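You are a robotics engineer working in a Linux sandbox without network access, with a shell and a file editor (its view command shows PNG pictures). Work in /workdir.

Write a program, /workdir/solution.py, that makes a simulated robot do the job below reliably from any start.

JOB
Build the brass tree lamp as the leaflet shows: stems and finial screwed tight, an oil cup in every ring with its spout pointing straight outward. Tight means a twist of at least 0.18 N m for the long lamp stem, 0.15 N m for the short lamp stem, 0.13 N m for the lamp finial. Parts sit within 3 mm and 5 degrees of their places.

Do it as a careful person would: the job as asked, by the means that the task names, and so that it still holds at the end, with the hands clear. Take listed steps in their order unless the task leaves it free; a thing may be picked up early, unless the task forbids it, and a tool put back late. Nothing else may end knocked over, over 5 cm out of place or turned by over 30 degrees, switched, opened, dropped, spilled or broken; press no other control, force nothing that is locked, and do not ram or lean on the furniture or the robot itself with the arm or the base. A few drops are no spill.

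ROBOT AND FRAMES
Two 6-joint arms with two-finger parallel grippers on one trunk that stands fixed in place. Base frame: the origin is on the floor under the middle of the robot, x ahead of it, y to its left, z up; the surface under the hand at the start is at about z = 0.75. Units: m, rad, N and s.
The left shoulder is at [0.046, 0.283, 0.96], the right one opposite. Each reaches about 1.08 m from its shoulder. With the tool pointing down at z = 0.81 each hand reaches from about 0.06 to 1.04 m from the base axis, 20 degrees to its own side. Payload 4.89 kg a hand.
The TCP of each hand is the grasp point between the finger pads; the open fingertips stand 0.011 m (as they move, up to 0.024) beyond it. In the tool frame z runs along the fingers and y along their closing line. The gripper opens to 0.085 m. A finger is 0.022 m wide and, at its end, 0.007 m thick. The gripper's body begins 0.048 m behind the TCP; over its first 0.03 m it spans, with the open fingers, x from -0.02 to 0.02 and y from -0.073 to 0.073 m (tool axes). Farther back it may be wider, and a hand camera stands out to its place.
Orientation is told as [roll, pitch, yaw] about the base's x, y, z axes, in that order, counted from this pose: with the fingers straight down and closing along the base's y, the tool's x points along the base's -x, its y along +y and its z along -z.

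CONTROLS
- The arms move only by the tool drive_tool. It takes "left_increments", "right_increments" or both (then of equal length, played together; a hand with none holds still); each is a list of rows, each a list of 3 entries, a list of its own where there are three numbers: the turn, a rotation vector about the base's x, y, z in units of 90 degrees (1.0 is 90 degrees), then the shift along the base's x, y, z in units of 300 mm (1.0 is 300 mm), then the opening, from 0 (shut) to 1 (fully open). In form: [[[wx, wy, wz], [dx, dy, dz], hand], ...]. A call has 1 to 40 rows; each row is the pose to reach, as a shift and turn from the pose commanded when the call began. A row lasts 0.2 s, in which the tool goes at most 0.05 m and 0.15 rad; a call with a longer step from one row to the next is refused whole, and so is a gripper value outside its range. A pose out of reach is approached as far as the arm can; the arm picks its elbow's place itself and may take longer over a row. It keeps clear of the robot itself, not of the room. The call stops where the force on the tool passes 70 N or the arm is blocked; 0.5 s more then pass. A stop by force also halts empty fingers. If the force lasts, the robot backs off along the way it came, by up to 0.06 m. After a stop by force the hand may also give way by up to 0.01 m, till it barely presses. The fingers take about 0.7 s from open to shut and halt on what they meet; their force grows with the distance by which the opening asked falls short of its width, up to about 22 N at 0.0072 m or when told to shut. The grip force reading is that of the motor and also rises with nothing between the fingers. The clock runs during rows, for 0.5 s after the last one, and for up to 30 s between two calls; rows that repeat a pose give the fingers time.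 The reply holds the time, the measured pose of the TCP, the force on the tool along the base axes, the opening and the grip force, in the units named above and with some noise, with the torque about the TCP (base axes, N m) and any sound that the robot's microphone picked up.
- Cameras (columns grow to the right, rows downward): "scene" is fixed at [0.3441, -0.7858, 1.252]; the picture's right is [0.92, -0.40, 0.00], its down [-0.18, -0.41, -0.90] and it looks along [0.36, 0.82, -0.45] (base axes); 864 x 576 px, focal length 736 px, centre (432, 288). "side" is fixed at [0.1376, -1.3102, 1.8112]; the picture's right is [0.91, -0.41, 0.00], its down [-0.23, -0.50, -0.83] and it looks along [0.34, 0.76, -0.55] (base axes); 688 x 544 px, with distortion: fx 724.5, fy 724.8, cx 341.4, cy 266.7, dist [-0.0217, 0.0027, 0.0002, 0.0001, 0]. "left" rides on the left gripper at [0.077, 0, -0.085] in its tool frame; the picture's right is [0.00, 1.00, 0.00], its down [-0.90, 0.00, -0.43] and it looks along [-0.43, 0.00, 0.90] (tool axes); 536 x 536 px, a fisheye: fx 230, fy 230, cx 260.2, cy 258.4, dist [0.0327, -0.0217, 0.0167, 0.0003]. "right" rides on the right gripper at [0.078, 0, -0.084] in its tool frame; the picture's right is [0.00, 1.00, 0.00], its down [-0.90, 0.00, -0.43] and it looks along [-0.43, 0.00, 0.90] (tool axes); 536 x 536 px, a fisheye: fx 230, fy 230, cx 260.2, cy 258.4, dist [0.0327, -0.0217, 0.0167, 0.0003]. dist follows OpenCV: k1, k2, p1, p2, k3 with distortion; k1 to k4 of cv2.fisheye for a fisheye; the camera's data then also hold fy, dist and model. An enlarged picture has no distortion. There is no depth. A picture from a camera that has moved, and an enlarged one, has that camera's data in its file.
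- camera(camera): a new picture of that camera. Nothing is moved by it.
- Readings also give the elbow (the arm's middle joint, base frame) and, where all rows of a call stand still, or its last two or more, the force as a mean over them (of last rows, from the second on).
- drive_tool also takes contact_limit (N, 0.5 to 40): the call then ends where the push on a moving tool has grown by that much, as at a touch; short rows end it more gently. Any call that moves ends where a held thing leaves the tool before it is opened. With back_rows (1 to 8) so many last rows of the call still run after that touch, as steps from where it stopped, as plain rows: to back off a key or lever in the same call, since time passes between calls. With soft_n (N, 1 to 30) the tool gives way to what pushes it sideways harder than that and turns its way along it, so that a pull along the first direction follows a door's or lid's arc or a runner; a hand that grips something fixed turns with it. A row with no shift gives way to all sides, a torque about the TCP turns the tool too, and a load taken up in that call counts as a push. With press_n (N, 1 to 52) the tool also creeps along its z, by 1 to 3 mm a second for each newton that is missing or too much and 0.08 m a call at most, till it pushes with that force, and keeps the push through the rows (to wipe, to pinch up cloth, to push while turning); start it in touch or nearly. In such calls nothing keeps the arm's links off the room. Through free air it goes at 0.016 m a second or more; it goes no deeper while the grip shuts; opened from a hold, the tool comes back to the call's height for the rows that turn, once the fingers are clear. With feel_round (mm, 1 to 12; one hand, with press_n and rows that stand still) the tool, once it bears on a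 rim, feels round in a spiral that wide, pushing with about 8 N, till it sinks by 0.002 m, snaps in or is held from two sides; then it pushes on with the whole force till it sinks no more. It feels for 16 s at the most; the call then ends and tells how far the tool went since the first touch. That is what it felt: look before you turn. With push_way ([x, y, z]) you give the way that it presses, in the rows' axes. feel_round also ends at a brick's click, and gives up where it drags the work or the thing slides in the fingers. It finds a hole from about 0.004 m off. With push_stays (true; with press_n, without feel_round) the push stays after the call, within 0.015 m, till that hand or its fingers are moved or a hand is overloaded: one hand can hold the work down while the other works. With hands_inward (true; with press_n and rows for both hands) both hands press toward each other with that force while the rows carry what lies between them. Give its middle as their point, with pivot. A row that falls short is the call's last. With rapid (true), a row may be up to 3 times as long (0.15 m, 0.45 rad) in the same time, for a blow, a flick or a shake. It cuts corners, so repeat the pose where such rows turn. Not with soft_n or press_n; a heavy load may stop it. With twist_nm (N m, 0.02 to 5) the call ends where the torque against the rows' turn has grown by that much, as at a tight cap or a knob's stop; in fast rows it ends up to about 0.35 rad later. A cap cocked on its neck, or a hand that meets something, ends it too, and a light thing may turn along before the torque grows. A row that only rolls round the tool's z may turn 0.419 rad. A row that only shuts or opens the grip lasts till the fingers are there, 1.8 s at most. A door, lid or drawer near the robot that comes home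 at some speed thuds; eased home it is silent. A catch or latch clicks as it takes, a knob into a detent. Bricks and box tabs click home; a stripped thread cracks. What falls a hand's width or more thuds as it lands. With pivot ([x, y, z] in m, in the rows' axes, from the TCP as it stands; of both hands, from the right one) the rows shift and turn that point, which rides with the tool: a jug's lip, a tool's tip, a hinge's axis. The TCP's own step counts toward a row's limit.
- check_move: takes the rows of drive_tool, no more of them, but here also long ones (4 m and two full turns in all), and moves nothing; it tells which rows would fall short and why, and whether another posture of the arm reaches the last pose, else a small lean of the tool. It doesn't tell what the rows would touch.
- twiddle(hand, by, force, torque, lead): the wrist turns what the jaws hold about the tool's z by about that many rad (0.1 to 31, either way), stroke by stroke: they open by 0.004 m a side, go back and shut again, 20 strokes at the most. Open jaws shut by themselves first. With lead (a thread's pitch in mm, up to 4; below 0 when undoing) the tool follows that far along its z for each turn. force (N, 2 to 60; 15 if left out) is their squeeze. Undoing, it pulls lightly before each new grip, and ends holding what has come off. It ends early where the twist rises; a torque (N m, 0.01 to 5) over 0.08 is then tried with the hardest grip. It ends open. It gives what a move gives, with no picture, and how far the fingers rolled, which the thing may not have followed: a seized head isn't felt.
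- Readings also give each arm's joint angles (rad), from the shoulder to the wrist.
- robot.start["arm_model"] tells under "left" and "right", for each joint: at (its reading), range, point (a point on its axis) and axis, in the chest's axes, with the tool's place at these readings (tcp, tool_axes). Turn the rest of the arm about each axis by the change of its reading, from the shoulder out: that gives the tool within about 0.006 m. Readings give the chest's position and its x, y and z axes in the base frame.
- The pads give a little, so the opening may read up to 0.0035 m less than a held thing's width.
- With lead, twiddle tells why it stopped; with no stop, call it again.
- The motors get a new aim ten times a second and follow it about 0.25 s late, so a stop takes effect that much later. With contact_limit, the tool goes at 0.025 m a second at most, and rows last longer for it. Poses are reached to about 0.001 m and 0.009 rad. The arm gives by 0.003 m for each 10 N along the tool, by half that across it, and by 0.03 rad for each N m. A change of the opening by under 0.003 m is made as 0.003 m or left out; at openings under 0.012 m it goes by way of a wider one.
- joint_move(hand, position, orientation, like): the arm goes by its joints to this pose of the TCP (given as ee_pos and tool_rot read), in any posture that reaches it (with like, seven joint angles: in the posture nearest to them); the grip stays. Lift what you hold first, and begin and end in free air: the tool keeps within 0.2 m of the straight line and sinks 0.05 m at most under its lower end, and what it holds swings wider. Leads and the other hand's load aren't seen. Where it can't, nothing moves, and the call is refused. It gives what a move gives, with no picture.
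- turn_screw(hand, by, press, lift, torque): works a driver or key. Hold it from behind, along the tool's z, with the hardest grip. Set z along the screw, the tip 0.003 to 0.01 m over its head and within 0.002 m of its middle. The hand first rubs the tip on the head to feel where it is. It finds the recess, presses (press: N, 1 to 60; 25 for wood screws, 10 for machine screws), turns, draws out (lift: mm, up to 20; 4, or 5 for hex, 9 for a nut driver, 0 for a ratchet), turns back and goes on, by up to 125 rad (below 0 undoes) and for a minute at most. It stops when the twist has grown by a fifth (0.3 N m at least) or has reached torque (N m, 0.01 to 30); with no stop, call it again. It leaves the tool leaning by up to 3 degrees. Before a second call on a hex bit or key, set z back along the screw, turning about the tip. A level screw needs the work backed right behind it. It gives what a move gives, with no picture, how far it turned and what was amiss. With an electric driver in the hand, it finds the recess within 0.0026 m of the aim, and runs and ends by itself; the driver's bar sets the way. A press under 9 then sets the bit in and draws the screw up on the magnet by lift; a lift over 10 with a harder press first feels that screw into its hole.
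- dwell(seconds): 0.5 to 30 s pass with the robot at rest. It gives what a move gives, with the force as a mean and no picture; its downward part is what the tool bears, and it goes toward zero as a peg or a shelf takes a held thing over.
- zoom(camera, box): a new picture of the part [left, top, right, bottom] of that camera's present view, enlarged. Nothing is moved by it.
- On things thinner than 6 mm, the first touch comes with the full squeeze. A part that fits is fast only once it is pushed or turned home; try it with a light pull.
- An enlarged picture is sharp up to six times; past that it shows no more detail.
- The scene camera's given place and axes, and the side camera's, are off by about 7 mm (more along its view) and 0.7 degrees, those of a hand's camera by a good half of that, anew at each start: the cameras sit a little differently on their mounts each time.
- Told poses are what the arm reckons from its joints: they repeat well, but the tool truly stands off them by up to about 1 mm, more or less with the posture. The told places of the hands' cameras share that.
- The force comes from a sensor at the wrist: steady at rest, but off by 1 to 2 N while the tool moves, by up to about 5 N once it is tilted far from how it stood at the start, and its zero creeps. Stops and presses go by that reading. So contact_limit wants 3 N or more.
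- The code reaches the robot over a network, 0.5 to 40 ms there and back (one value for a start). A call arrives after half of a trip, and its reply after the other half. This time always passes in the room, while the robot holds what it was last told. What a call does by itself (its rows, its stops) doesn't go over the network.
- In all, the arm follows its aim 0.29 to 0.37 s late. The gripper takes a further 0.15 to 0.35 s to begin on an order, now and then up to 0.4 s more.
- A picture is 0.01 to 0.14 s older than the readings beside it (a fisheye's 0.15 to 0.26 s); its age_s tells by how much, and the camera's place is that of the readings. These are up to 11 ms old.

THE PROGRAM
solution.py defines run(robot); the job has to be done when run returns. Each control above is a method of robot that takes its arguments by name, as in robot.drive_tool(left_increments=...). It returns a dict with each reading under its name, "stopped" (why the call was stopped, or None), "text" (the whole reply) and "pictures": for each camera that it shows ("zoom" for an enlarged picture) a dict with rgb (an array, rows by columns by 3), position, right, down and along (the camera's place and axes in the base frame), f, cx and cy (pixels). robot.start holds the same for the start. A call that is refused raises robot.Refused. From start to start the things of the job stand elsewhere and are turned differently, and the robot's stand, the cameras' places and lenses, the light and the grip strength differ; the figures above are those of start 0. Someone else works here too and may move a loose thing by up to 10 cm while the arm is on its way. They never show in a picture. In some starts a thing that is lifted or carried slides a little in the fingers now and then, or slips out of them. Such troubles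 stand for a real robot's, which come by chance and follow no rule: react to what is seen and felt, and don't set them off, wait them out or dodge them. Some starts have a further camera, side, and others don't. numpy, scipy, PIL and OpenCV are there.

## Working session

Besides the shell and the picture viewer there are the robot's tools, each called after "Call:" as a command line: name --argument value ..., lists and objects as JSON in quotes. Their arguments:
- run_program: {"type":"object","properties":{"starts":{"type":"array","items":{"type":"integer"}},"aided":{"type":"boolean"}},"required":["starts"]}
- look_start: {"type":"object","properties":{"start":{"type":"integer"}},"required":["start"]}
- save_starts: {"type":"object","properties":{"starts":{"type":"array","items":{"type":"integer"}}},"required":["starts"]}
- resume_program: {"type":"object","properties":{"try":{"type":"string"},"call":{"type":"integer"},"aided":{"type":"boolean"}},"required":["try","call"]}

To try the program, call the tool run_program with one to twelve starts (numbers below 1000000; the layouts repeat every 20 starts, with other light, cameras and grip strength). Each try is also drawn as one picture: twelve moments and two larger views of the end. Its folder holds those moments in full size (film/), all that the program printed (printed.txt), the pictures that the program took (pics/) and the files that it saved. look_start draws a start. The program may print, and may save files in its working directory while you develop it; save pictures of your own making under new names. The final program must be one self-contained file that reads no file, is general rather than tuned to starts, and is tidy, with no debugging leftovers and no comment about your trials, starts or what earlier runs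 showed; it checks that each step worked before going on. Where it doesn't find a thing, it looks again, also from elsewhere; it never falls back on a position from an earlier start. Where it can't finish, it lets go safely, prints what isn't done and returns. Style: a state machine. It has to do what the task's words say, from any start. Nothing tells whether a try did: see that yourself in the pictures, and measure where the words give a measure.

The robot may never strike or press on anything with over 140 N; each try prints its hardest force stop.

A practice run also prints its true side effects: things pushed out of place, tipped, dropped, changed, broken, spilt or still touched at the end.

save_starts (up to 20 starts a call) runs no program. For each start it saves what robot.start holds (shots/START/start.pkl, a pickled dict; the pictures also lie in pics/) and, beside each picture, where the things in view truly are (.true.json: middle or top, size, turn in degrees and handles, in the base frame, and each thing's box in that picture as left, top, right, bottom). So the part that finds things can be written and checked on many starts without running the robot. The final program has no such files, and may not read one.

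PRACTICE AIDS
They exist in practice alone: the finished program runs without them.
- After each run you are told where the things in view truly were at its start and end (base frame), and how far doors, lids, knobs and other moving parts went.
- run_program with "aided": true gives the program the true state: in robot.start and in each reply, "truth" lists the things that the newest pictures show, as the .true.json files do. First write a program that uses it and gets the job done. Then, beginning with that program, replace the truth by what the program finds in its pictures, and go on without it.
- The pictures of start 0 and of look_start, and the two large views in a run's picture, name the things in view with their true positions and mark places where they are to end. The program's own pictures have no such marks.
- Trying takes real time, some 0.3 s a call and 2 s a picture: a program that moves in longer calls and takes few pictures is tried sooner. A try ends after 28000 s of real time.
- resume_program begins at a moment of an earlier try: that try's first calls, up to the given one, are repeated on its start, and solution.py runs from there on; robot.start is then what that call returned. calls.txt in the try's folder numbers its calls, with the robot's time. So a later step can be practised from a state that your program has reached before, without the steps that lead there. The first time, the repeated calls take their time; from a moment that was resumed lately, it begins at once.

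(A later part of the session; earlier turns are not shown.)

```bash
cd /workdir && cat src/10_shape.py src/15_parts.py
```

```text
# ---------------------------------------------------------------- shapes

def lathe(profile, sides=36, at=(0, 0)):
    """Rings of points of a turned body; the profile is (radius, height) in mm, bottom first."""
    r, z = np.array(profile, float).T
    a = np.arange(sides) * 2 * math.pi / sides
    return np.stack([at[0] + np.outer(r, np.cos(a)), at[1] + np.outer(r, np.sin(a)),
                     np.outer(z, np.ones(sides))], -1) * MM


def prism(outline, bottom, top):
    """Rings of points of a flat piece with this anticlockwise outline, in mm.

    The outline runs out along one side and back along the other, with as many points on each.
    """
    outline = np.array(outline, float)
    spine = 0.49 * (outline + outline[::-1]) + 0.02 * outline.mean(0)
    layers = ((spine, bottom), (outline, bottom), (outline, top), (spine, top))
    return np.array([np.column_stack([xy, np.full(len(xy), z)]) for xy, z in layers]) * MM


class Shape:
    """A mesh made of lofts, with points along its edges to be matched against pictures."""
    end_holds = ()

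    def __init__(self, lofts, crease=42 * DEG, spacing=1.2 * MM):
        self.spacing = spacing
        ends, normals, triangles, first = [], [], [], 0
        for loft in lofts:
            index = first + np.arange(loft.shape[0] * loft.shape[1]).reshape(loft.shape[:2])
            first += index.size
            beside, after = np.roll(index, -1, 1), np.roll(loft, -1, 1)
            normal = unit(np.cross(after[1:] - loft[:-1], loft[1:] - after[:-1]) / MM ** 2)
            ends += [np.stack([index[1:-1], beside[1:-1]], -1), np.stack([index[:-1], index[1:]], -1)]
            normals += [np.stack([normal[:-1], normal[1:]], 2), np.stack([np.roll(normal, 1, 1), normal], 2)]
            triangles += [np.stack([index[:-1], beside[:-1], beside[1:]], -1),
                          np.stack([index[:-1], beside[1:], index[1:]], -1)]
        self.vertices = np.concatenate([loft.reshape(-1, 3) for loft in lofts])
        self.triangles = np.concatenate([t.reshape(-1, 3) for t in triangles])
        ends = np.concatenate([e.reshape(-1, 2) for e in ends])
        normals = np.concatenate([n.reshape(-1, 2, 3) for n in normals])
        run = self.vertices[ends[:, 1]] - self.vertices[ends[:, 0]]
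        length = np.linalg.norm(run, axis=1)
        real = (length > 0.05 * MM) & (np.linalg.norm(normals, axis=2).min(1) > 0.5)
        count = np.where(real, np.maximum(1, np.round(length / spacing)), 0).astype(int)
        edge = np.repeat(np.arange(len(ends)), count)
        self.ends = ends[edge]
        self.along = (np.arange(len(edge)) - (np.cumsum(count) - count)[edge] + 0.5) / count[edge]
        self.points = self.vertices[self.ends[:, 0]] + run[edge] * self.along[:, None]
        self.tangents, self.normals = unit(run[edge]), normals[edge]
        self.sharp = (self.normals[:, 0] * self.normals[:, 1]).sum(1) < math.cos(crease)
        self.middle = (self.vertices.min(0) + self.vertices.max(0)) / 2
        self.radius = np.linalg.norm(self.vertices - self.middle, axis=1).max()

    def skin(self):
        """Points spread evenly over the surface."""
        corners, cell = self.vertices[self.triangles], 2 * self.spacing
        area = np.linalg.norm(np.cross(corners[:, 1] - corners[:, 0], corners[:, 2] - corners[:, 0]), axis=1) / 2
        random = np.random.default_rng(0)
        chosen = random.choice(len(area), int(6 * area.sum() / cell ** 2), p=area / area.sum())
        inner = np.einsum('nk,nkj->nj', random.dirichlet([1, 1, 1], len(chosen)), corners[chosen])
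        points = np.concatenate([self.points[self.sharp], inner])
        return points[np.unique(np.floor(points / cell), axis=0, return_index=True)[1]]

    def edges_facing(self, eye):
        """Indices of the creases and outline points that face an eye at this place."""
        front = np.einsum('nkj,nj->nk', self.normals, eye - self.points) > 0
        return np.flatnonzero((front[:, 0] != front[:, 1]) | (self.sharp & front[:, 0]))


class Body:
    """A shape at a pose."""

    def __init__(self, shape, pose):
        self.shape, self.pose = shape, pose

    @property
    def middle(self):
        return self.pose(self.shape.middle)

    def skin(self):
        return self.pose(self.shape.skin)

    def at(self, pose):
        return Body(self.shape, pose)


# ---------------------------------------------------------------- the lamp's parts (profiles in mm)

HUB_HEIGHT, HUB_RADIUS, ARM_THICKNESS = 16 * MM, 15 * MM, 4.3 * MM
RING_FLOOR, RING_HEIGHT = 3 * MM, 9.6 * MM
CUP_HEIGHT, CUP_RADIUS = 25.5 * MM, 20.5 * MM
STEM_RADIUS = 14 * MM


Rest = collections.namedtuple('Rest', 'pose height period')
Rest.__doc__ = 'A way to lie on the table: the pose, the height of the widest section, the turn that repeats it.'
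Hold = collections.namedtuple('Hold', 'height width depth spare', defaults=[14 * MM])
Hold.__doc__ = """Where the fingers close: the height on the axis, the width there, how far the pads reach past it,
and how much wider they may open."""


def resting(shape, R):
    """The pose with these axes in which the shape touches the table, its middle over the origin."""
    return Pose(R, (*-(R @ shape.middle)[:2], -(shape.vertices @ R[2]).min()))


class Foot(Shape):
    name = 'lamp foot'
    shoulder, height = 75 * MM, 102 * MM
    hold = Hold(54 * MM, 38 * MM, 6 * MM)

    def __init__(self):
        super().__init__([lathe([
            (0, 0), (72, 0), (72, 5), (70.5, 6.7), (66, 7.8), (62.5, 14), (45, 24.3), (27.6, 32), (16.3, 37.5),
            (12, 46), (19, 53.9), (12, 62.3), (12, 69.9), (18, 69.9), (18, 75), (4.8, 75), (4.8, 100.5),
            (4, 102), (0, 102)], 72)])
        self.rests = [Rest(Pose(), 8 * MM, 0)]


class Tier(Shape):
    """A hub with arms that end in rings; the first arm lies along x. turn is its angle in the leaflet."""
    height = HUB_HEIGHT

    def __init__(self, name, arms, reach, bore, waist, turn):
        self.name, self.arms, self.reach, self.turn = name, arms, reach * MM, turn * DEG
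        self.period = 2 * math.pi / arms
        self.hold = Hold(11 * MM, 2 * HUB_RADIUS, 4 * MM, min(14, reach - 39) * MM)
        ring = lathe([(0, 0), (15.1, 0), (15.1, 9.6), (13.1, 9.6), (11.5, 8.1), (11.5, 3), (0, 3)], 24, (reach, 0))
        side = [(14, 5.5), (waist, 3.2), (waist + 3.9, 7.3), (reach - 14.4, 4)]
        arm = prism([(x, -y) for x, y in side] + side[::-1], 0, ARM_THICKNESS / MM)
        hub = lathe([(bore, 8), (bore, 0), (15, 0), (15, 16), (bore, 16), (bore, 8)], 48)
        super().__init__([hub] + [piece @ rot(Z * k * self.period).T for k in range(arms) for piece in (ring, arm)])
        self.rests = [Rest(Pose(), 5 * MM, self.period), Rest(Pose(rot(X * math.pi), Z * HUB_HEIGHT), 12 * MM, self.period)]

    def seat(self, ring):
        """Where a cup sits in this ring, its spout (x) pointing outward."""
        return upright(self.reach * heading(ring * self.period) + RING_FLOOR * Z, ring * self.period)


class Spindle(Shape):
    """A stem or the finial: bored and tapped below, with a plain band for the fingers.

    Its collar and its stud are good enough to drag it by.
    """

    def __init__(self, name, bore, stud, pitch, turns, twist, band, profile):
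        self.name, self.pitch, self.turns, self.twist = name, pitch, turns, twist
        self.band_radius, self.band_bottom, self.shoulder = np.array(band) * MM
        self.height = profile[-1][1] * MM
        self.hold = Hold((self.band_bottom + self.shoulder) / 2, 2 * self.band_radius, 9 * MM)
        self.end_holds = [Hold(3 * MM, 2 * STEM_RADIUS, 4 * MM)]
        if stud:
            self.end_holds.append(Hold(self.height - 9 * MM, 2 * stud * MM, 4 * MM))
        collar = [(0, 13), (bore, 13), (bore, 0), (14, 0), (14, 5.4), (10.9, 9.4), (10, 13.3)]
        super().__init__([lathe(collar + profile)], crease=62 * DEG)
        sag = (STEM_RADIUS - self.band_radius) / self.band_bottom
        lying = resting(self, rot(Y * (math.pi / 2 + sag)))
        self.rests = [Rest(Pose(), self.shoulder - 5 * MM, 0), Rest(lying, STEM_RADIUS, 2 * math.pi)]


class Cup(Shape):
    name, height, hold = 'oil cup', CUP_HEIGHT, Hold(21 * MM, 2 * CUP_RADIUS, 7 * MM)

    def __init__(self):
        loft = lathe([(0, 0), (10.4, 0), (10.4, 7.2), (13.5, 8.8), (20.25, 17.1), (20.5, 25.5), (18.9, 25.5),
                      (17, 17.7), (9, 11), (0, 10)], 48)
        spout = np.exp(-(wrap(np.arange(48) * math.pi / 24) / 0.302) ** 2)
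        loft[..., :2] *= (1 + 0.422 * np.outer([0, 0, 0, 0, 0.38, 1, 1, 0.38, 0, 0], spout))[..., None]
        super().__init__([loft], crease=60 * DEG)
        self.rests = [Rest(Pose(), 22 * MM, 2 * math.pi), Rest(Pose(rot(X * math.pi), Z * CUP_HEIGHT), 6 * MM, 2 * math.pi)]


FOOT, CUP = Foot(), Cup()
TIERS = [Tier('large lamp tier', 6, 88, 5.38, 43.2, 0),
         Tier('medium lamp tier', 4, 64, 4.38, 31, 45),
         Tier('small lamp tier', 3, 46, 3.38, 23.2, 0)]
SPINDLES = [
    Spindle('long lamp stem', 5.2, 3.8, 1.5, 4, 0.18, (14, 55.3, 70.7), [
        (8, 13.3), (8, 17.3), (12.5, 22.2), (8, 27.1), (8, 39.3), (12.5, 44.3), (8, 49.3), (8, 51.3), (14, 55.3),
        (14, 70.7), (3.8, 70.7), (3.8, 96.2), (2.9, 97.2), (0, 97.2)]),
    Spindle('short lamp stem', 4.1, 2.8, 1.25, 4, 0.15, (14, 37.6, 52.8), [
        (8, 13.3), (8, 17.6), (12.5, 22.6), (8, 27.6), (8, 33.3), (14, 37.6), (14, 52.8), (2.8, 52.8), (2.8, 78.5),
        (2, 79.4), (0, 79.4)]),
    Spindle('lamp finial', 3.1, None, 1.0, 6, 0.13, (13, 32.1, 46.1), [
        (7, 13.3), (7, 20.3), (11, 23.2), (7, 26.4), (13, 32.1), (13, 46.1), (8.2, 54.8), (3.1, 62.1), (0.8, 72),
        (0, 72)])]

PARTS = collections.Counter({FOOT: 1, CUP: sum(tier.arms for tier in TIERS), **dict.fromkeys(TIERS + SPINDLES, 1)})

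LEAFLET_SIZE, LEAFLET_LEAN = np.array([420, 297]), 30 * DEG
LEAFLET_TOP = LEAFLET_SIZE[1] * np.array([math.sin(LEAFLET_LEAN), math.cos(LEAFLET_LEAN)])


def leaflet_with_stand():
    """The room that the leaflet and its stand take up; the origin is the middle of the leaflet's lower edge."""
    back, face = np.linspace((LEAFLET_TOP[0] + 10, 0), LEAFLET_TOP + (10, 0), 9), np.linspace(LEAFLET_TOP, (0, 0), 9)
    rings = prism(np.concatenate([back, face]), -LEAFLET_SIZE[0] / 2 - 4, LEAFLET_SIZE[0] / 2 + 4)
    loft = np.concatenate([rings[:1], np.linspace(rings[1], rings[2], 11), rings[3:]])
    return Shape([loft @ rot(X * math.pi / 2).T], spacing=3 * MM)


LEAFLET = leaflet_with_stand()
```

Call:
run_program --starts '[7000,7021,7042,7063,7084,7105,7126,7148,7170,7191]'

```text
start 7000: the program ran to its end; ended at 1790 s after 539 calls; force stops 0; side effects: none; picture: runs/039_start7000/film.png
truly, at the start (base frame, m): lamp foot middle [0.67, 0.05, 0.81], turned -90.0 degrees; oil cup middle [0.575, -0.109, 0.772], turned -90.0 degrees; oil cup middle [0.575, -0.184, 0.772], turned -90.0 degrees; oil cup middle [0.575, -0.259, 0.772], turned -90.0 degrees; large lamp tier middle [0.65, 0.355, 0.767], turned 0.0 degrees; oil cup middle [0.649, -0.109, 0.772], turned -90.0 degrees; oil cup middle [0.649, -0.184, 0.772], turned -90.0 degrees; medium lamp tier middle [0.81, 0.215, 0.767], turned -70.0 degrees; oil cup middle [0.575, -0.334, 0.772], turned -90.0 degrees; oil cup middle [0.649, -0.259, 0.772], turned -90.0 degrees; oil cup middle [0.649, -0.334, 0.772], turned -90.0 degrees; oil cup middle [0.723, -0.109, 0.772], turned -90.0 degrees; small lamp tier middle [0.841, 0.398, 0.767], turned -75.0 degrees; oil cup middle [0.723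, -0.184, 0.772], turned -90.0 degrees; oil cup middle [0.723, -0.259, 0.772], turned -90.0 degrees; oil cup middle [0.723, -0.334, 0.772], turned -90.0 degrees
truly, at the end (base frame, m): lamp foot middle [0.671, 0.051, 0.81], turned -90.0 degrees; oil cup middle [0.626, 0.13, 0.85], turned 120.0 degrees; oil cup middle [0.718, -0.029, 0.85], turned -60.0 degrees; oil cup middle [0.624, 0.003, 0.936], turned -136.0 degrees; large lamp tier middle [0.672, 0.051, 0.842], turned -30.0 degrees; oil cup middle [0.764, 0.05, 0.85], turned 0.0 degrees; oil cup middle [0.579, 0.051, 0.85], turned 180.0 degrees; medium lamp tier middle [0.672, 0.051, 0.928], turned -90.0 degrees; oil cup middle [0.647, 0.095, 1.004], turned 119.0 degrees; oil cup middle [0.721, 0.098, 0.936], turned 44.0 degrees; oil cup middle [0.72, 0.002, 0.936], turned -45.0 degrees; oil cup middle [0.718, 0.13, 0.85], turned 60.0 degrees; small lamp tier middle [0.684, 0.051, 0.996], turned -91.0 degrees; oil cup middle [0.626, -0.029, 0.85], turned -120.0 degrees; oil cup middle [0.625, 0.099, 0.936], turned 134.0 degrees; oil cup middle [0.722, 0.049, 1.004], turned -1.0 degrees
grasp: the fingers did not close on the large lamp tier
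approach: the large lamp tier is not where it was
The lamp is built.

start 7021: the program ran to its end; ended at 1645 s after 470 calls; force stops 0; side effects: none; picture: runs/039_start7021/film.png
truly, at the start (base frame, m): lamp foot middle [0.67, 0.05, 0.81], turned -90.0 degrees; oil cup middle [0.575, -0.109, 0.772], turned -90.0 degrees; oil cup middle [0.575, -0.184, 0.772], turned -90.0 degrees; oil cup middle [0.575, -0.259, 0.772], turned -90.0 degrees; large lamp tier middle [0.65, 0.355, 0.767], turned 0.0 degrees; oil cup middle [0.649, -0.109, 0.772], turned -90.0 degrees; oil cup middle [0.649, -0.184, 0.772], turned -90.0 degrees; medium lamp tier middle [0.81, 0.215, 0.767], turned -70.0 degrees; oil cup middle [0.575, -0.334, 0.772], turned -90.0 degrees; oil cup middle [0.649, -0.259, 0.772], turned -90.0 degrees; oil cup middle [0.649, -0.334, 0.772], turned -90.0 degrees; oil cup middle [0.723, -0.109, 0.772], turned -90.0 degrees; small lamp tier middle [0.841, 0.398, 0.767], turned -75.0 degrees; oil cup middle [0.723, -0.184, 0.772], turned -90.0 degrees; oil cup middle [0.723, -0.259, 0.772], turned -90.0 degrees; oil cup middle [0.723, -0.334, 0.772], turned -90.0 degrees
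truly, at the end (base frame, m): lamp foot middle [0.67, 0.05, 0.81], turned -90.0 degrees; oil cup middle [0.625, 0.129, 0.85], turned 120.0 degrees; oil cup middle [0.718, -0.03, 0.85], turned -60.0 degrees; oil cup middle [0.622, 0.002, 0.936], turned -135.0 degrees; large lamp tier middle [0.671, 0.05, 0.842], turned -30.0 degrees; oil cup middle [0.763, 0.05, 0.85], turned 0.0 degrees; oil cup middle [0.578, 0.049, 0.85], turned 180.0 degrees; medium lamp tier middle [0.671, 0.05, 0.928], turned -90.0 degrees; oil cup middle [0.646, 0.005, 1.004], turned -120.0 degrees; oil cup middle [0.719, 0.098, 0.936], turned 45.0 degrees; oil cup middle [0.721, 0.049, 1.004], turned 0.0 degrees; oil cup middle [0.717, 0.129, 0.85], turned 60.0 degrees; small lamp tier middle [0.682, 0.049, 0.996], turned -90.0 degrees; oil cup middle [0.624, -0.03, 0.85], turned -120.0 degrees; oil cup middle [0.623, 0.098, 0.936], turned 135.0 degrees; oil cup middle [0.645, 0.092, 1.004], turned 121.0 degrees
grasp: the fingers did not close on the small lamp tier
approach: the small lamp tier is not where it was
The lamp is built.

start 7042: the program ran to its end; ended at 2985 s after 1393 calls; force stops 0; side effects: none; picture: runs/039_start7042/film.png
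truly, at the start (base frame, m): lamp foot middle [0.72, 0.1, 0.81], turned -90.0 degrees; oil cup middle [0.625, -0.059, 0.772], turned -90.0 degrees; oil cup middle [0.625, -0.134, 0.772], turned -90.0 degrees; oil cup middle [0.625, -0.209, 0.772], turned -90.0 degrees; large lamp tier middle [0.7, 0.405, 0.767], turned 0.0 degrees; oil cup middle [0.699, -0.059, 0.772], turned -90.0 degrees; oil cup middle [0.699, -0.134, 0.772], turned -90.0 degrees; medium lamp tier middle [0.86, 0.265, 0.767], turned -70.0 degrees; oil cup middle [0.625, -0.284, 0.772], turned -90.0 degrees; oil cup middle [0.699, -0.209, 0.772], turned -90.0 degrees; oil cup middle [0.699, -0.284, 0.772], turned -90.0 degrees; oil cup middle [0.773, -0.059, 0.772], turned -90.0 degrees; small lamp tier middle [0.891, 0.448, 0.767], turned -75.0 degrees; oil cup middle [0.773, -0.134, 0.772], turned -90.0 degrees; oil cup middle [0.773, -0.209, 0.772], turned -90.0 degrees; oil cup middle [0.773, -0.284, 0.772], turned -90.0 degrees
truly, at the end (base frame, m): lamp foot middle [0.72, 0.1, 0.81], turned -90.0 degrees; oil cup middle [0.625, -0.059, 0.772], turned -90.0 degrees; oil cup middle [0.625, -0.134, 0.772], turned -90.0 degrees; oil cup middle [0.625, -0.209, 0.772], turned -90.0 degrees; large lamp tier middle [0.7, 0.405, 0.767], turned 0.0 degrees; oil cup middle [0.699, -0.059, 0.772], turned -90.0 degrees; oil cup middle [0.699, -0.134, 0.772], turned -90.0 degrees; medium lamp tier middle [0.86, 0.265, 0.767], turned -70.0 degrees; oil cup middle [0.625, -0.284, 0.772], turned -90.0 degrees; oil cup middle [0.699, -0.209, 0.772], turned -90.0 degrees; oil cup middle [0.699, -0.284, 0.772], turned -90.0 degrees; oil cup middle [0.773, -0.059, 0.772], turned -90.0 degrees; small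 lamp tier middle [0.891, 0.448, 0.767], turned -75.0 degrees; oil cup middle [0.773, -0.134, 0.772], turned -90.0 degrees; oil cup middle [0.773, -0.209, 0.772], turned -90.0 degrees; oil cup middle [0.773, -0.284, 0.772], turned -90.0 degrees
carry: the left hand was stopped: stopped in row 18 (left hand): the held thing left the tool; the commanded pose is now the measured one
lift: the left hand was stopped: stopped in row 8 (left hand): the held thing left the tool; the commanded pose is now the measured one
lift: the left hand was stopped: stopped in row 5 (left hand): the held thing left the tool; the commanded pose is now the measured one
lift: the left hand was stopped: stopped in row 5 (left hand): the held thing left the tool; the commanded pose is now the measured one
lift: the left hand was stopped: stopped in row 7 (left hand): the held thing left the tool; the commanded pose is now the measured one
Not done: the large lamp tier is not in its place; the long lamp stem is not in its place; the oil cup 1 of the large lamp tier is not in its place; the oil cup 2 of the large lamp tier is not in its place; the oil cup 3 of the large lamp tier is not in its place; the oil cup 4 of the large lamp tier is not in its place; the oil cup 5 of the large lamp tier is not in its place; the oil cup 6 of the large lamp tier is not in its place; the medium lamp tier is not in its place; the short lamp stem is not in its place; the oil cup 1 of the medium lamp tier is not in its place; the oil cup 2 of the medium lamp tier is not in its place; the oil cup 3 of the medium lamp tier is not in its place; the oil cup 4 of the medium lamp tier is not in its place; the small lamp tier is not in its place; the lamp finial is not in its place; the oil cup 1 of the small lamp tier is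 not in its place; the oil cup 2 of the small lamp tier is not in its place; the oil cup 3 of the small lamp tier is not in its place.

start 7063: the program ran to its end; ended at 1638 s after 461 calls; force stops 0; side effects: none; picture: runs/039_start7063/film.png
truly, at the start (base frame, m): lamp foot middle [0.72, 0.0, 0.81], turned -90.0 degrees; oil cup middle [0.625, -0.159, 0.772], turned -90.0 degrees; oil cup middle [0.625, -0.234, 0.772], turned -90.0 degrees; oil cup middle [0.625, -0.309, 0.772], turned -90.0 degrees; large lamp tier middle [0.7, 0.305, 0.767], turned 0.0 degrees; oil cup middle [0.699, -0.159, 0.772], turned -90.0 degrees; oil cup middle [0.699, -0.234, 0.772], turned -90.0 degrees; medium lamp tier middle [0.86, 0.165, 0.767], turned -70.0 degrees; oil cup middle [0.625, -0.384, 0.772], turned -90.0 degrees; oil cup middle [0.699, -0.309, 0.772], turned -90.0 degrees; oil cup middle [0.699, -0.384, 0.772], turned -90.0 degrees; oil cup middle [0.773, -0.159, 0.772], turned -90.0 degrees; small lamp tier middle [0.891, 0.348, 0.767], turned -75.0 degrees; oil cup middle [0.773, -0.234, 0.772], turned -90.0 degrees; oil cup middle [0.773, -0.309, 0.772], turned -90.0 degrees; oil cup middle [0.773, -0.384, 0.772], turned -90.0 degrees
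truly, at the end (base frame, m): lamp foot middle [0.72, 0.001, 0.81], turned -90.0 degrees; oil cup middle [0.676, 0.081, 0.85], turned 119.0 degrees; oil cup middle [0.765, -0.079, 0.85], turned -61.0 degrees; oil cup middle [0.672, -0.047, 0.936], turned -136.0 degrees; large lamp tier middle [0.721, 0.001, 0.842], turned -31.0 degrees; oil cup middle [0.812, 0.0, 0.85], turned -2.0 degrees; oil cup middle [0.629, 0.002, 0.85], turned 179.0 degrees; medium lamp tier middle [0.721, 0.001, 0.928], turned -91.0 degrees; oil cup middle [0.695, 0.046, 1.004], turned 119.0 degrees; oil cup middle [0.77, 0.049, 0.936], turned 44.0 degrees; oil cup middle [0.768, -0.048, 0.936], turned -45.0 degrees; oil cup middle [0.767, 0.08, 0.85], turned 59.0 degrees; small lamp tier middle [0.732, 0.001, 0.996], turned -91.0 degrees; oil cup middle [0.674, -0.078, 0.85], turned -121.0 degrees; oil cup middle [0.674, 0.049, 0.936], turned 133.0 degrees; oil cup middle [0.771, 0.0, 1.004], turned -1.0 degrees
The lamp is built.

start 7084: the program ran to its end; ended at 1879 s after 539 calls; force stops 0; side effects: none; picture: runs/039_start7084/film.png
truly, at the start (base frame, m): lamp foot middle [0.769, -0.071, 0.81], turned 90.0 degrees; oil cup middle [0.625, -0.209, 0.772], turned -90.0 degrees; oil cup middle [0.625, -0.284, 0.772], turned -90.0 degrees; oil cup middle [0.625, -0.359, 0.772], turned -90.0 degrees; large lamp tier middle [0.7, 0.255, 0.767], turned 0.0 degrees; oil cup middle [0.699, -0.209, 0.772], turned -90.0 degrees; oil cup middle [0.699, -0.284, 0.772], turned -90.0 degrees; medium lamp tier middle [0.86, 0.115, 0.767], turned -70.0 degrees; oil cup middle [0.625, -0.434, 0.772], turned -90.0 degrees; oil cup middle [0.699, -0.359,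 0.772], turned -90.0 degrees; oil cup middle [0.699, -0.434, 0.772], turned -90.0 degrees; oil cup middle [0.773, -0.209, 0.772], turned -90.0 degrees; small lamp tier middle [0.891, 0.298, 0.767], turned -75.0 degrees; oil cup middle [0.773, -0.284, 0.772], turned -90.0 degrees; oil cup middle [0.773, -0.359, 0.772], turned -90.0 degrees; oil cup middle [0.773, -0.434, 0.772], turned -90.0 degrees
truly, at the end (base frame, m): lamp foot middle [0.769, -0.071, 0.81], turned 90.0 degrees; oil cup middle [0.724, 0.009, 0.85], turned 120.0 degrees; oil cup middle [0.815, -0.152, 0.85], turned -60.0 degrees; oil cup middle [0.722, -0.12, 0.936], turned -135.0 degrees; large lamp tier middle [0.77, -0.072, 0.842], turned -30.0 degrees; oil cup middle [0.816, 0.009, 0.85], turned 60.0 degrees; oil cup middle [0.724, -0.152, 0.85], turned -120.0 degrees; medium lamp tier middle [0.77, -0.072, 0.928], turned -90.0 degrees; oil cup middle [0.745, -0.114, 1.004], turned -120.0 degrees; oil cup middle [0.722, -0.023, 0.936], turned 135.0 degrees; oil cup middle [0.745, -0.027, 1.004], turned 120.0 degrees; oil cup middle [0.862, -0.071, 0.85], turned 0.0 degrees; small lamp tier middle [0.781, -0.071, 0.996], turned -91.0 degrees; oil cup middle [0.677, -0.071, 0.85], turned 180.0 degrees; oil cup middle [0.818, -0.023, 0.936], turned 45.0 degrees; oil cup middle [0.82, -0.072, 1.004], turned -1.0 degrees
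lift: the right hand was stopped: stopped in row 7 (right hand): the held thing left the tool; the commanded pose is now the measured one
approach: the long lamp stem is not where it was
The lamp is built.

start 7105: the program ran to its end; ended at 1611 s after 455 calls; force stops 0; side effects: none; picture: runs/039_start7105/film.png
truly, at the start (base frame, m): lamp foot middle [0.67, 0.05, 0.81], turned -90.0 degrees; oil cup middle [0.575, -0.109, 0.772], turned -90.0 degrees; oil cup middle [0.575, -0.184, 0.772], turned -90.0 degrees; oil cup middle [0.575, -0.259, 0.772], turned -90.0 degrees; large lamp tier middle [0.65, 0.355, 0.767], turned 0.0 degrees; oil cup middle [0.649, -0.109, 0.772], turned -90.0 degrees; oil cup middle [0.649, -0.184, 0.772], turned -90.0 degrees; medium lamp tier middle [0.81, 0.215, 0.767], turned -70.0 degrees; oil cup middle [0.575, -0.334, 0.772], turned -90.0 degrees; oil cup middle [0.649, -0.259, 0.772], turned -90.0 degrees; oil cup middle [0.649, -0.334, 0.772], turned -90.0 degrees; oil cup middle [0.723, -0.109, 0.772], turned -90.0 degrees; small lamp tier middle [0.841, 0.398, 0.767], turned -75.0 degrees; oil cup middle [0.723, -0.184, 0.772], turned -90.0 degrees; oil cup middle [0.723, -0.259, 0.772], turned -90.0 degrees; oil cup middle [0.723, -0.334, 0.772], turned -90.0 degrees
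truly, at the end (base frame, m): lamp foot middle [0.67, 0.051, 0.81], turned -90.0 degrees; oil cup middle [0.625, 0.13, 0.85], turned 119.0 degrees; oil cup middle [0.717, -0.03, 0.85], turned -60.0 degrees; oil cup middle [0.622, 0.002, 0.936], turned -135.0 degrees; large lamp tier middle [0.671, 0.05, 0.842], turned -30.0 degrees; oil cup middle [0.764, 0.05, 0.85], turned 0.0 degrees; oil cup middle [0.579, 0.051, 0.85], turned 180.0 degrees; medium lamp tier middle [0.671, 0.05, 0.928], turned -90.0 degrees; oil cup middle [0.645, 0.095, 1.004], turned 121.0 degrees; oil cup middle [0.72, 0.098, 0.936], turned 45.0 degrees; oil cup middle [0.72, 0.002, 0.936], turned -45.0 degrees; oil cup middle [0.718, 0.13, 0.85], turned 60.0 degrees; small lamp tier middle [0.683, 0.051, 0.996], turned -90.0 degrees; oil cup middle [0.625, -0.03, 0.85], turned -121.0 degrees; oil cup middle [0.623, 0.098, 0.936], turned 135.0 degrees; oil cup middle [0.722, 0.052, 1.004], turned 0.0 degrees
The lamp is built.

start 7126: the program ran to its end; ended at 1667 s after 481 calls; force stops 0; side effects: none; picture: runs/039_start7126/film.png
truly, at the start (base frame, m): lamp foot middle [0.67, 0.05, 0.81], turned -90.0 degrees; oil cup middle [0.575, -0.109, 0.772], turned -90.0 degrees; oil cup middle [0.575, -0.184, 0.772], turned -90.0 degrees; oil cup middle [0.575, -0.259, 0.772], turned -90.0 degrees; large lamp tier middle [0.65, 0.355, 0.767], turned 0.0 degrees; oil cup middle [0.649, -0.109, 0.772], turned -90.0 degrees; oil cup middle [0.649, -0.184, 0.772], turned -90.0 degrees; medium lamp tier middle [0.81, 0.215, 0.767], turned -70.0 degrees; oil cup middle [0.575, -0.334, 0.772], turned -90.0 degrees; oil cup middle [0.649, -0.259, 0.772],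 turned -90.0 degrees; oil cup middle [0.649, -0.334, 0.772], turned -90.0 degrees; oil cup middle [0.723, -0.109, 0.772], turned -90.0 degrees; small lamp tier middle [0.841, 0.398, 0.767], turned -75.0 degrees; oil cup middle [0.723, -0.184, 0.772], turned -90.0 degrees; oil cup middle [0.723, -0.259, 0.772], turned -90.0 degrees; oil cup middle [0.723, -0.334, 0.772], turned -90.0 degrees
truly, at the end (base frame, m): lamp foot middle [0.67, 0.05, 0.81], turned -90.0 degrees; oil cup middle [0.625, 0.129, 0.85], turned 120.0 degrees; oil cup middle [0.718, -0.029, 0.85], turned -60.0 degrees; oil cup middle [0.622, 0.002, 0.936], turned -135.0 degrees; large lamp tier middle [0.671, 0.05, 0.842], turned -30.0 degrees; oil cup middle [0.763, 0.05, 0.85], turned 1.0 degrees; oil cup middle [0.579, 0.05, 0.85], turned -179.0 degrees; medium lamp tier middle [0.67, 0.05, 0.928], turned -90.0 degrees; oil cup middle [0.645, 0.094, 1.004], turned 120.0 degrees; oil cup middle [0.719, 0.099, 0.936], turned 45.0 degrees; oil cup middle [0.719, 0.003, 0.936], turned -45.0 degrees; oil cup middle [0.717, 0.129, 0.85], turned 60.0 degrees; small lamp tier middle [0.682, 0.051, 0.996], turned -90.0 degrees; oil cup middle [0.624, -0.03, 0.85], turned -120.0 degrees; oil cup middle [0.622, 0.098, 0.936], turned 135.0 degrees; oil cup middle [0.721, 0.051, 1.004], turned 0.0 degrees
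lift: the left hand was stopped: stopped in row 7 (left hand): the held thing left the tool; the commanded pose is now the measured one
The lamp is built.

start 7148: the program ran to its end; ended at 1971 s after 569 calls; force stops 0; side effects: none; picture: runs/039_start7148/film.png
truly, at the start (base frame, m): lamp foot middle [0.72, 0.0, 0.81], turned -90.0 degrees; oil cup middle [0.625, -0.159, 0.772], turned -90.0 degrees; oil cup middle [0.625, -0.234, 0.772], turned -90.0 degrees; oil cup middle [0.625, -0.309, 0.772], turned -90.0 degrees; large lamp tier middle [0.7, 0.305, 0.767], turned 0.0 degrees; oil cup middle [0.699, -0.159, 0.772], turned -90.0 degrees; oil cup middle [0.699, -0.234, 0.772], turned -90.0 degrees; medium lamp tier middle [0.86, 0.165, 0.767], turned -70.0 degrees; oil cup middle [0.625, -0.384, 0.772], turned -90.0 degrees; oil cup middle [0.699, -0.309, 0.772], turned -90.0 degrees; oil cup middle [0.699, -0.384, 0.772], turned -90.0 degrees; oil cup middle [0.773, -0.159, 0.772], turned -90.0 degrees; small lamp tier middle [0.891, 0.348, 0.767], turned -75.0 degrees; oil cup middle [0.772, -0.236, 0.772], turned -94.0 degrees; oil cup middle [0.773, -0.309, 0.772], turned -90.0 degrees; oil cup middle [0.773, -0.384, 0.772], turned -90.0 degrees
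truly, at the end (base frame, m): lamp foot middle [0.719, 0.0, 0.81], turned -90.0 degrees; oil cup middle [0.672, 0.08, 0.85], turned 120.0 degrees; oil cup middle [0.673, -0.08, 0.85], turned -120.0 degrees; oil cup middle [0.767, 0.048, 0.936], turned 45.0 degrees; large lamp tier middle [0.719, 0.0, 0.842], turned -30.0 degrees; oil cup middle [0.811, 0.0, 0.85], turned 0.0 degrees; oil cup middle [0.626, 0.0, 0.85], turned 180.0 degrees; medium lamp tier middle [0.719, 0.0, 0.928], turned -90.0 degrees; oil cup middle [0.768, -0.048, 0.936], turned -44.0 degrees; oil cup middle [0.765, -0.08, 0.85], turned -60.0 degrees; oil cup middle [0.671, 0.048, 0.936], turned 136.0 degrees; oil cup middle [0.765, 0.08, 0.85], turned 60.0 degrees; small lamp tier middle [0.731, 0.0, 0.996], turned -90.0 degrees; oil cup middle [0.693, 0.044, 1.004], turned 120.0 degrees; oil cup middle [0.694, -0.044, 1.004], turned -120.0 degrees; oil cup middle [0.671, -0.049, 0.936], turned -134.0 degrees
carry: the right hand was stopped: stopped in row 7 (right hand): the held thing left the tool; the commanded pose is now the measured one
carry: the right hand was stopped: stopped in row 9 (right hand): the held thing left the tool; the commanded pose is now the measured one
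lift: the right hand was stopped: stopped in row 6 (right hand): the held thing left the tool; the commanded pose is now the measured one
lift: the left hand was stopped: stopped in row 5 (left hand): the held thing left the tool; the commanded pose is now the measured one
The lamp is built.

start 7170: the program ran to its end; ended at 1840 s after 511 calls; force stops 0; side effects: none; picture: runs/039_start7170/film.png
truly, at the start (base frame, m): lamp foot middle [0.77, 0.05, 0.81], turned -90.0 degrees; oil cup middle [0.675, -0.109, 0.772], turned -90.0 degrees; oil cup middle [0.675, -0.184, 0.772], turned -90.0 degrees; oil cup middle [0.675, -0.259, 0.772], turned -90.0 degrees; large lamp tier middle [0.75, 0.355, 0.767], turned 0.0 degrees; oil cup middle [0.749, -0.109, 0.772], turned -90.0 degrees; oil cup middle [0.749, -0.184, 0.772], turned -90.0 degrees; medium lamp tier middle [0.91, 0.215, 0.767], turned -70.0 degrees; oil cup middle [0.675, -0.334, 0.772], turned -90.0 degrees; oil cup middle [0.749, -0.259, 0.772], turned -90.0 degrees; oil cup middle [0.749, -0.334, 0.772], turned -90.0 degrees; oil cup middle [0.823, -0.109, 0.772], turned -90.0 degrees; small lamp tier middle [0.941, 0.398, 0.767], turned -75.0 degrees; oil cup middle [0.823, -0.184, 0.772], turned -90.0 degrees; oil cup middle [0.823, -0.259, 0.772], turned -90.0 degrees; oil cup middle [0.823, -0.334, 0.772], turned -90.0 degrees
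truly, at the end (base frame, m): lamp foot middle [0.769, 0.051, 0.81], turned -90.0 degrees; oil cup middle [0.725, 0.133, 0.85], turned 120.0 degrees; oil cup middle [0.814, -0.029, 0.85], turned -60.0 degrees; oil cup middle [0.719, 0.005, 0.936], turned -137.0 degrees; large lamp tier middle [0.77, 0.052, 0.842], turned -31.0 degrees; oil cup middle [0.862, 0.05, 0.85], turned -1.0 degrees; oil cup middle [0.677, 0.053, 0.85], turned 179.0 degrees; medium lamp tier middle [0.769, 0.052, 0.928], turned -92.0 degrees; oil cup middle [0.744, 0.008, 1.004], turned -120.0 degrees; oil cup middle [0.818, 0.098, 0.936], turned 43.0 degrees; oil cup middle [0.82, 0.051, 1.004], turned 0.0 degrees; oil cup middle [0.817, 0.131, 0.85], turned 59.0 degrees; small lamp tier middle [0.782, 0.051, 0.996], turned -90.0 degrees; oil cup middle [0.722, -0.027, 0.85], turned -121.0 degrees; oil cup middle [0.723, 0.102, 0.936], turned 133.0 degrees; oil cup middle [0.745, 0.094, 1.004], turned 119.0 degrees
The lamp is built.

start 7191: the program ran to its end; ended at 1794 s after 533 calls; force stops 0; side effects: none; picture: runs/039_start7191/film.png
truly, at the start (base frame, m): lamp foot middle [0.67, 0.05, 0.81], turned -90.0 degrees; oil cup middle [0.575, -0.109, 0.772], turned -90.0 degrees; oil cup middle [0.575, -0.184, 0.772], turned -90.0 degrees; oil cup middle [0.575, -0.259, 0.772], turned -90.0 degrees; large lamp tier middle [0.65, 0.355, 0.767], turned 0.0 degrees; oil cup middle [0.649, -0.109, 0.772], turned -90.0 degrees; oil cup middle [0.649, -0.184, 0.772], turned -90.0 degrees; medium lamp tier middle [0.81, 0.215, 0.767], turned -70.0 degrees; oil cup middle [0.575, -0.334, 0.772], turned -90.0 degrees; oil cup middle [0.649, -0.259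, 0.772], turned -90.0 degrees; oil cup middle [0.649, -0.334, 0.772], turned -90.0 degrees; oil cup middle [0.723, -0.109, 0.772], turned -90.0 degrees; small lamp tier middle [0.841, 0.398, 0.767], turned -75.0 degrees; oil cup middle [0.723, -0.184, 0.772], turned -90.0 degrees; oil cup middle [0.723, -0.259, 0.772], turned -90.0 degrees; oil cup middle [0.723, -0.334, 0.772], turned -90.0 degrees
truly, at the end (base frame, m): lamp foot middle [0.67, 0.051, 0.81], turned -90.0 degrees; oil cup middle [0.624, 0.13, 0.85], turned 120.0 degrees; oil cup middle [0.716, -0.03, 0.85], turned -60.0 degrees; oil cup middle [0.62, 0.002, 0.936], turned -136.0 degrees; large lamp tier middle [0.67, 0.05, 0.842], turned -30.0 degrees; oil cup middle [0.762, 0.05, 0.85], turned 0.0 degrees; oil cup middle [0.578, 0.051, 0.85], turned 180.0 degrees; medium lamp tier middle [0.67, 0.051, 0.928], turned -91.0 degrees; oil cup middle [0.644, 0.008, 1.004], turned -121.0 degrees; oil cup middle [0.718, 0.098, 0.936], turned 44.0 degrees; oil cup middle [0.718, 0.002, 0.936], turned -46.0 degrees; oil cup middle [0.717, 0.129, 0.85], turned 60.0 degrees; small lamp tier middle [0.682, 0.05, 0.996], turned -91.0 degrees; oil cup middle [0.624, -0.029, 0.85], turned -120.0 degrees; oil cup middle [0.622, 0.1, 0.936], turned 134.0 degrees; oil cup middle [0.721, 0.049, 1.004], turned -2.0 degrees
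approach: the long lamp stem is not where it was
The lamp is built.
```

View /workdir/runs/039_start7042/film.png

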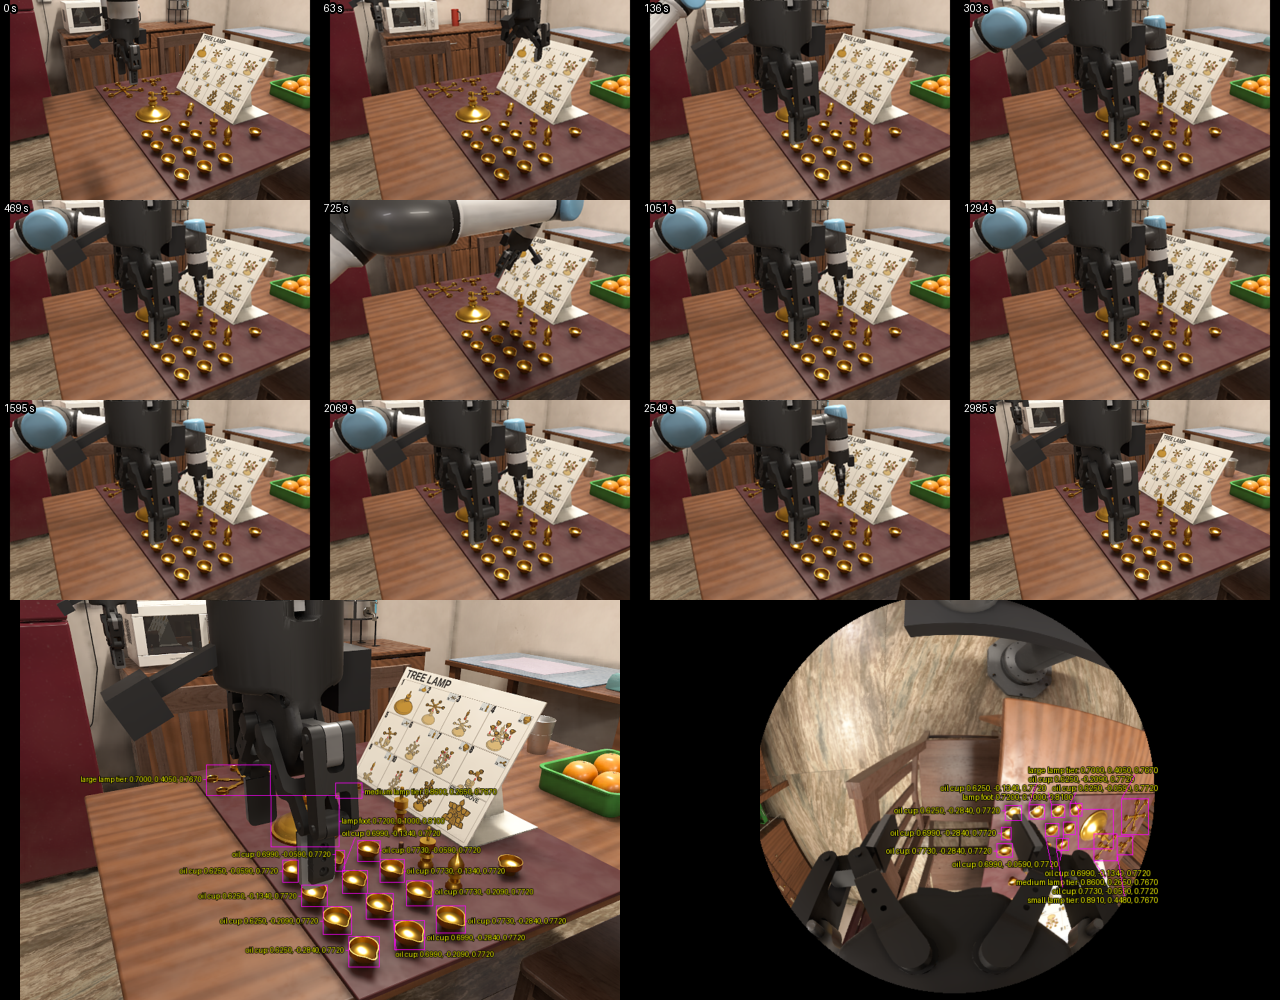

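```bash
cd /workdir && ls runs/039_start7042 | head; sed -n 55,135p runs/039_start7042/calls.txt | cut -c1-150; cat exp/zp.py
```

```text
calls.txt
film
film.png
pics
printed.txt
solution.py
55 138.5 s drive_tool
56 138.5 s zoom
57 141.7 s drive_tool
58 141.7 s zoom
59 178.1 s drive_tool
60 182.2 s drive_tool
61 182.2 s zoom
62 186.7 s drive_tool
63 188.5 s drive_tool
64 191.0 s drive_tool
65 195.1 s drive_tool
66 196.6 s dwell
67 198.5 s drive_tool
68 205.5 s drive_tool
69 205.5 s zoom
70 212.2 s drive_tool
71 214.9 s drive_tool
72 214.9 s zoom
73 219.1 s drive_tool
74 219.1 s zoom
75 223.3 s drive_tool
76 223.3 s zoom
77 227.3 s drive_tool
78 227.3 s zoom
79 238.7 s drive_tool
80 238.7 s zoom
81 243.2 s drive_tool
82 245.0 s drive_tool
83 247.5 s drive_tool
84 249.3 s drive_tool
85 249.3 s zoom
86 251.9 s drive_tool
87 253.1 s drive_tool
88 254.4 s drive_tool
89 256.8 s drive_tool
90 258.7 s drive_tool
91 261.1 s drive_tool
92 265.2 s drive_tool
93 265.2 s zoom
94 269.7 s drive_tool
95 271.7 s drive_tool
96 274.2 s drive_tool
97 275.8 s drive_tool
98 275.9 s zoom
99 278.4 s drive_tool
100 279.6 s drive_tool
101 282.1 s drive_tool
102 284.0 s drive_tool
103 286.4 s drive_tool
104 290.3 s drive_tool
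105 290.3 s zoom
106 294.8 s drive_tool
107 296.6 s drive_tool
108 299.1 s drive_tool
109 300.7 s drive_tool
110 300.7 s zoom
111 303.3 s drive_tool
112 304.5 s drive_tool
113 305.8 s drive_tool
114 308.2 s drive_tool
115 310.1 s drive_tool
116 312.6 s drive_tool
117 316.5 s drive_tool
118 316.5 s zoom
119 321.0 s drive_tool
120 322.8 s drive_tool
121 325.3 s drive_tool
122 326.9 s drive_tool
123 327.0 s zoom
124 329.5 s drive_tool
125 330.8 s drive_tool
126 332.0 s drive_tool
127 334.5 s drive_tool
128 336.3 s drive_tool
129 338.8 s drive_tool
130 342.9 s drive_tool
131 342.9 s zoom
132 347.4 s drive_tool
133 349.4 s drive_tool
134 351.9 s drive_tool
135 353.5 s drive_tool
import sys,glob,cv2,numpy as np,json
run=glob.glob(f'/workdir/runs/{sys.argv[1]}*')[0]
calls=[int(l.split()[0]) for l in open(run+'/calls.txt') if l.split()[-1]=='zoom']
pics=sorted(glob.glob(run+'/pics/*_zoom.png'))
lo,hi=int(sys.argv[2]),int(sys.argv[3]); S=int(sys.argv[4]) if len(sys.argv)>4 else 520
print(len(calls),len(pics))
T=[]
for c,p in zip(calls,pics):
    if lo<=c<=hi:
        im=cv2.imread(p); k=S/max(im.shape[:2]); im=cv2.resize(im,None,fx=k,fy=k,interpolation=cv2.INTER_AREA)
        t=np.zeros((S,S,3),np.uint8); t[:im.shape[0],:im.shape[1]]=im[:S,:S]; cv2.putText(t,str(c),(5,22),0,.8,(255,255,255),2); T.append(t)
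        print(c,p.split('/')[-1],json.load(open(p[:-3]+'json'))['position'])
n=3 if len(T)!=4 else 2
while len(T)%n: T.append(np.zeros_like(T[0]))
cv2.imwrite('/workdir/v/z.png',np.vstack([np.hstack(T[i:i+n]) for i in range(0,len(T),n)]))
```

```bash
cd /workdir && python exp/zp.py 039_start7042 78 135 400
```

```text
254 254
78 099_zoom.png [0.8854, 0.0269, 1.0194]
80 1002_zoom.png [0.8086, 0.0499, 0.955]
85 1010_zoom.png [0.809, 0.0499, 0.9653]
93 1016_zoom.png [0.8082, 0.0495, 0.9556]
98 101_zoom.png [0.8071, 0.0635, 0.9648]
105 1024_zoom.png [0.8084, 0.0504, 0.9645]
110 1029_zoom.png [0.8076, 0.0495, 0.9549]
118 1037_zoom.png [0.8082, 0.0508, 0.9654]
123 1042_zoom.png [0.8078, 0.0512, 0.9546]
131 1050_zoom.png [0.8084, 0.0504, 0.9657]
```

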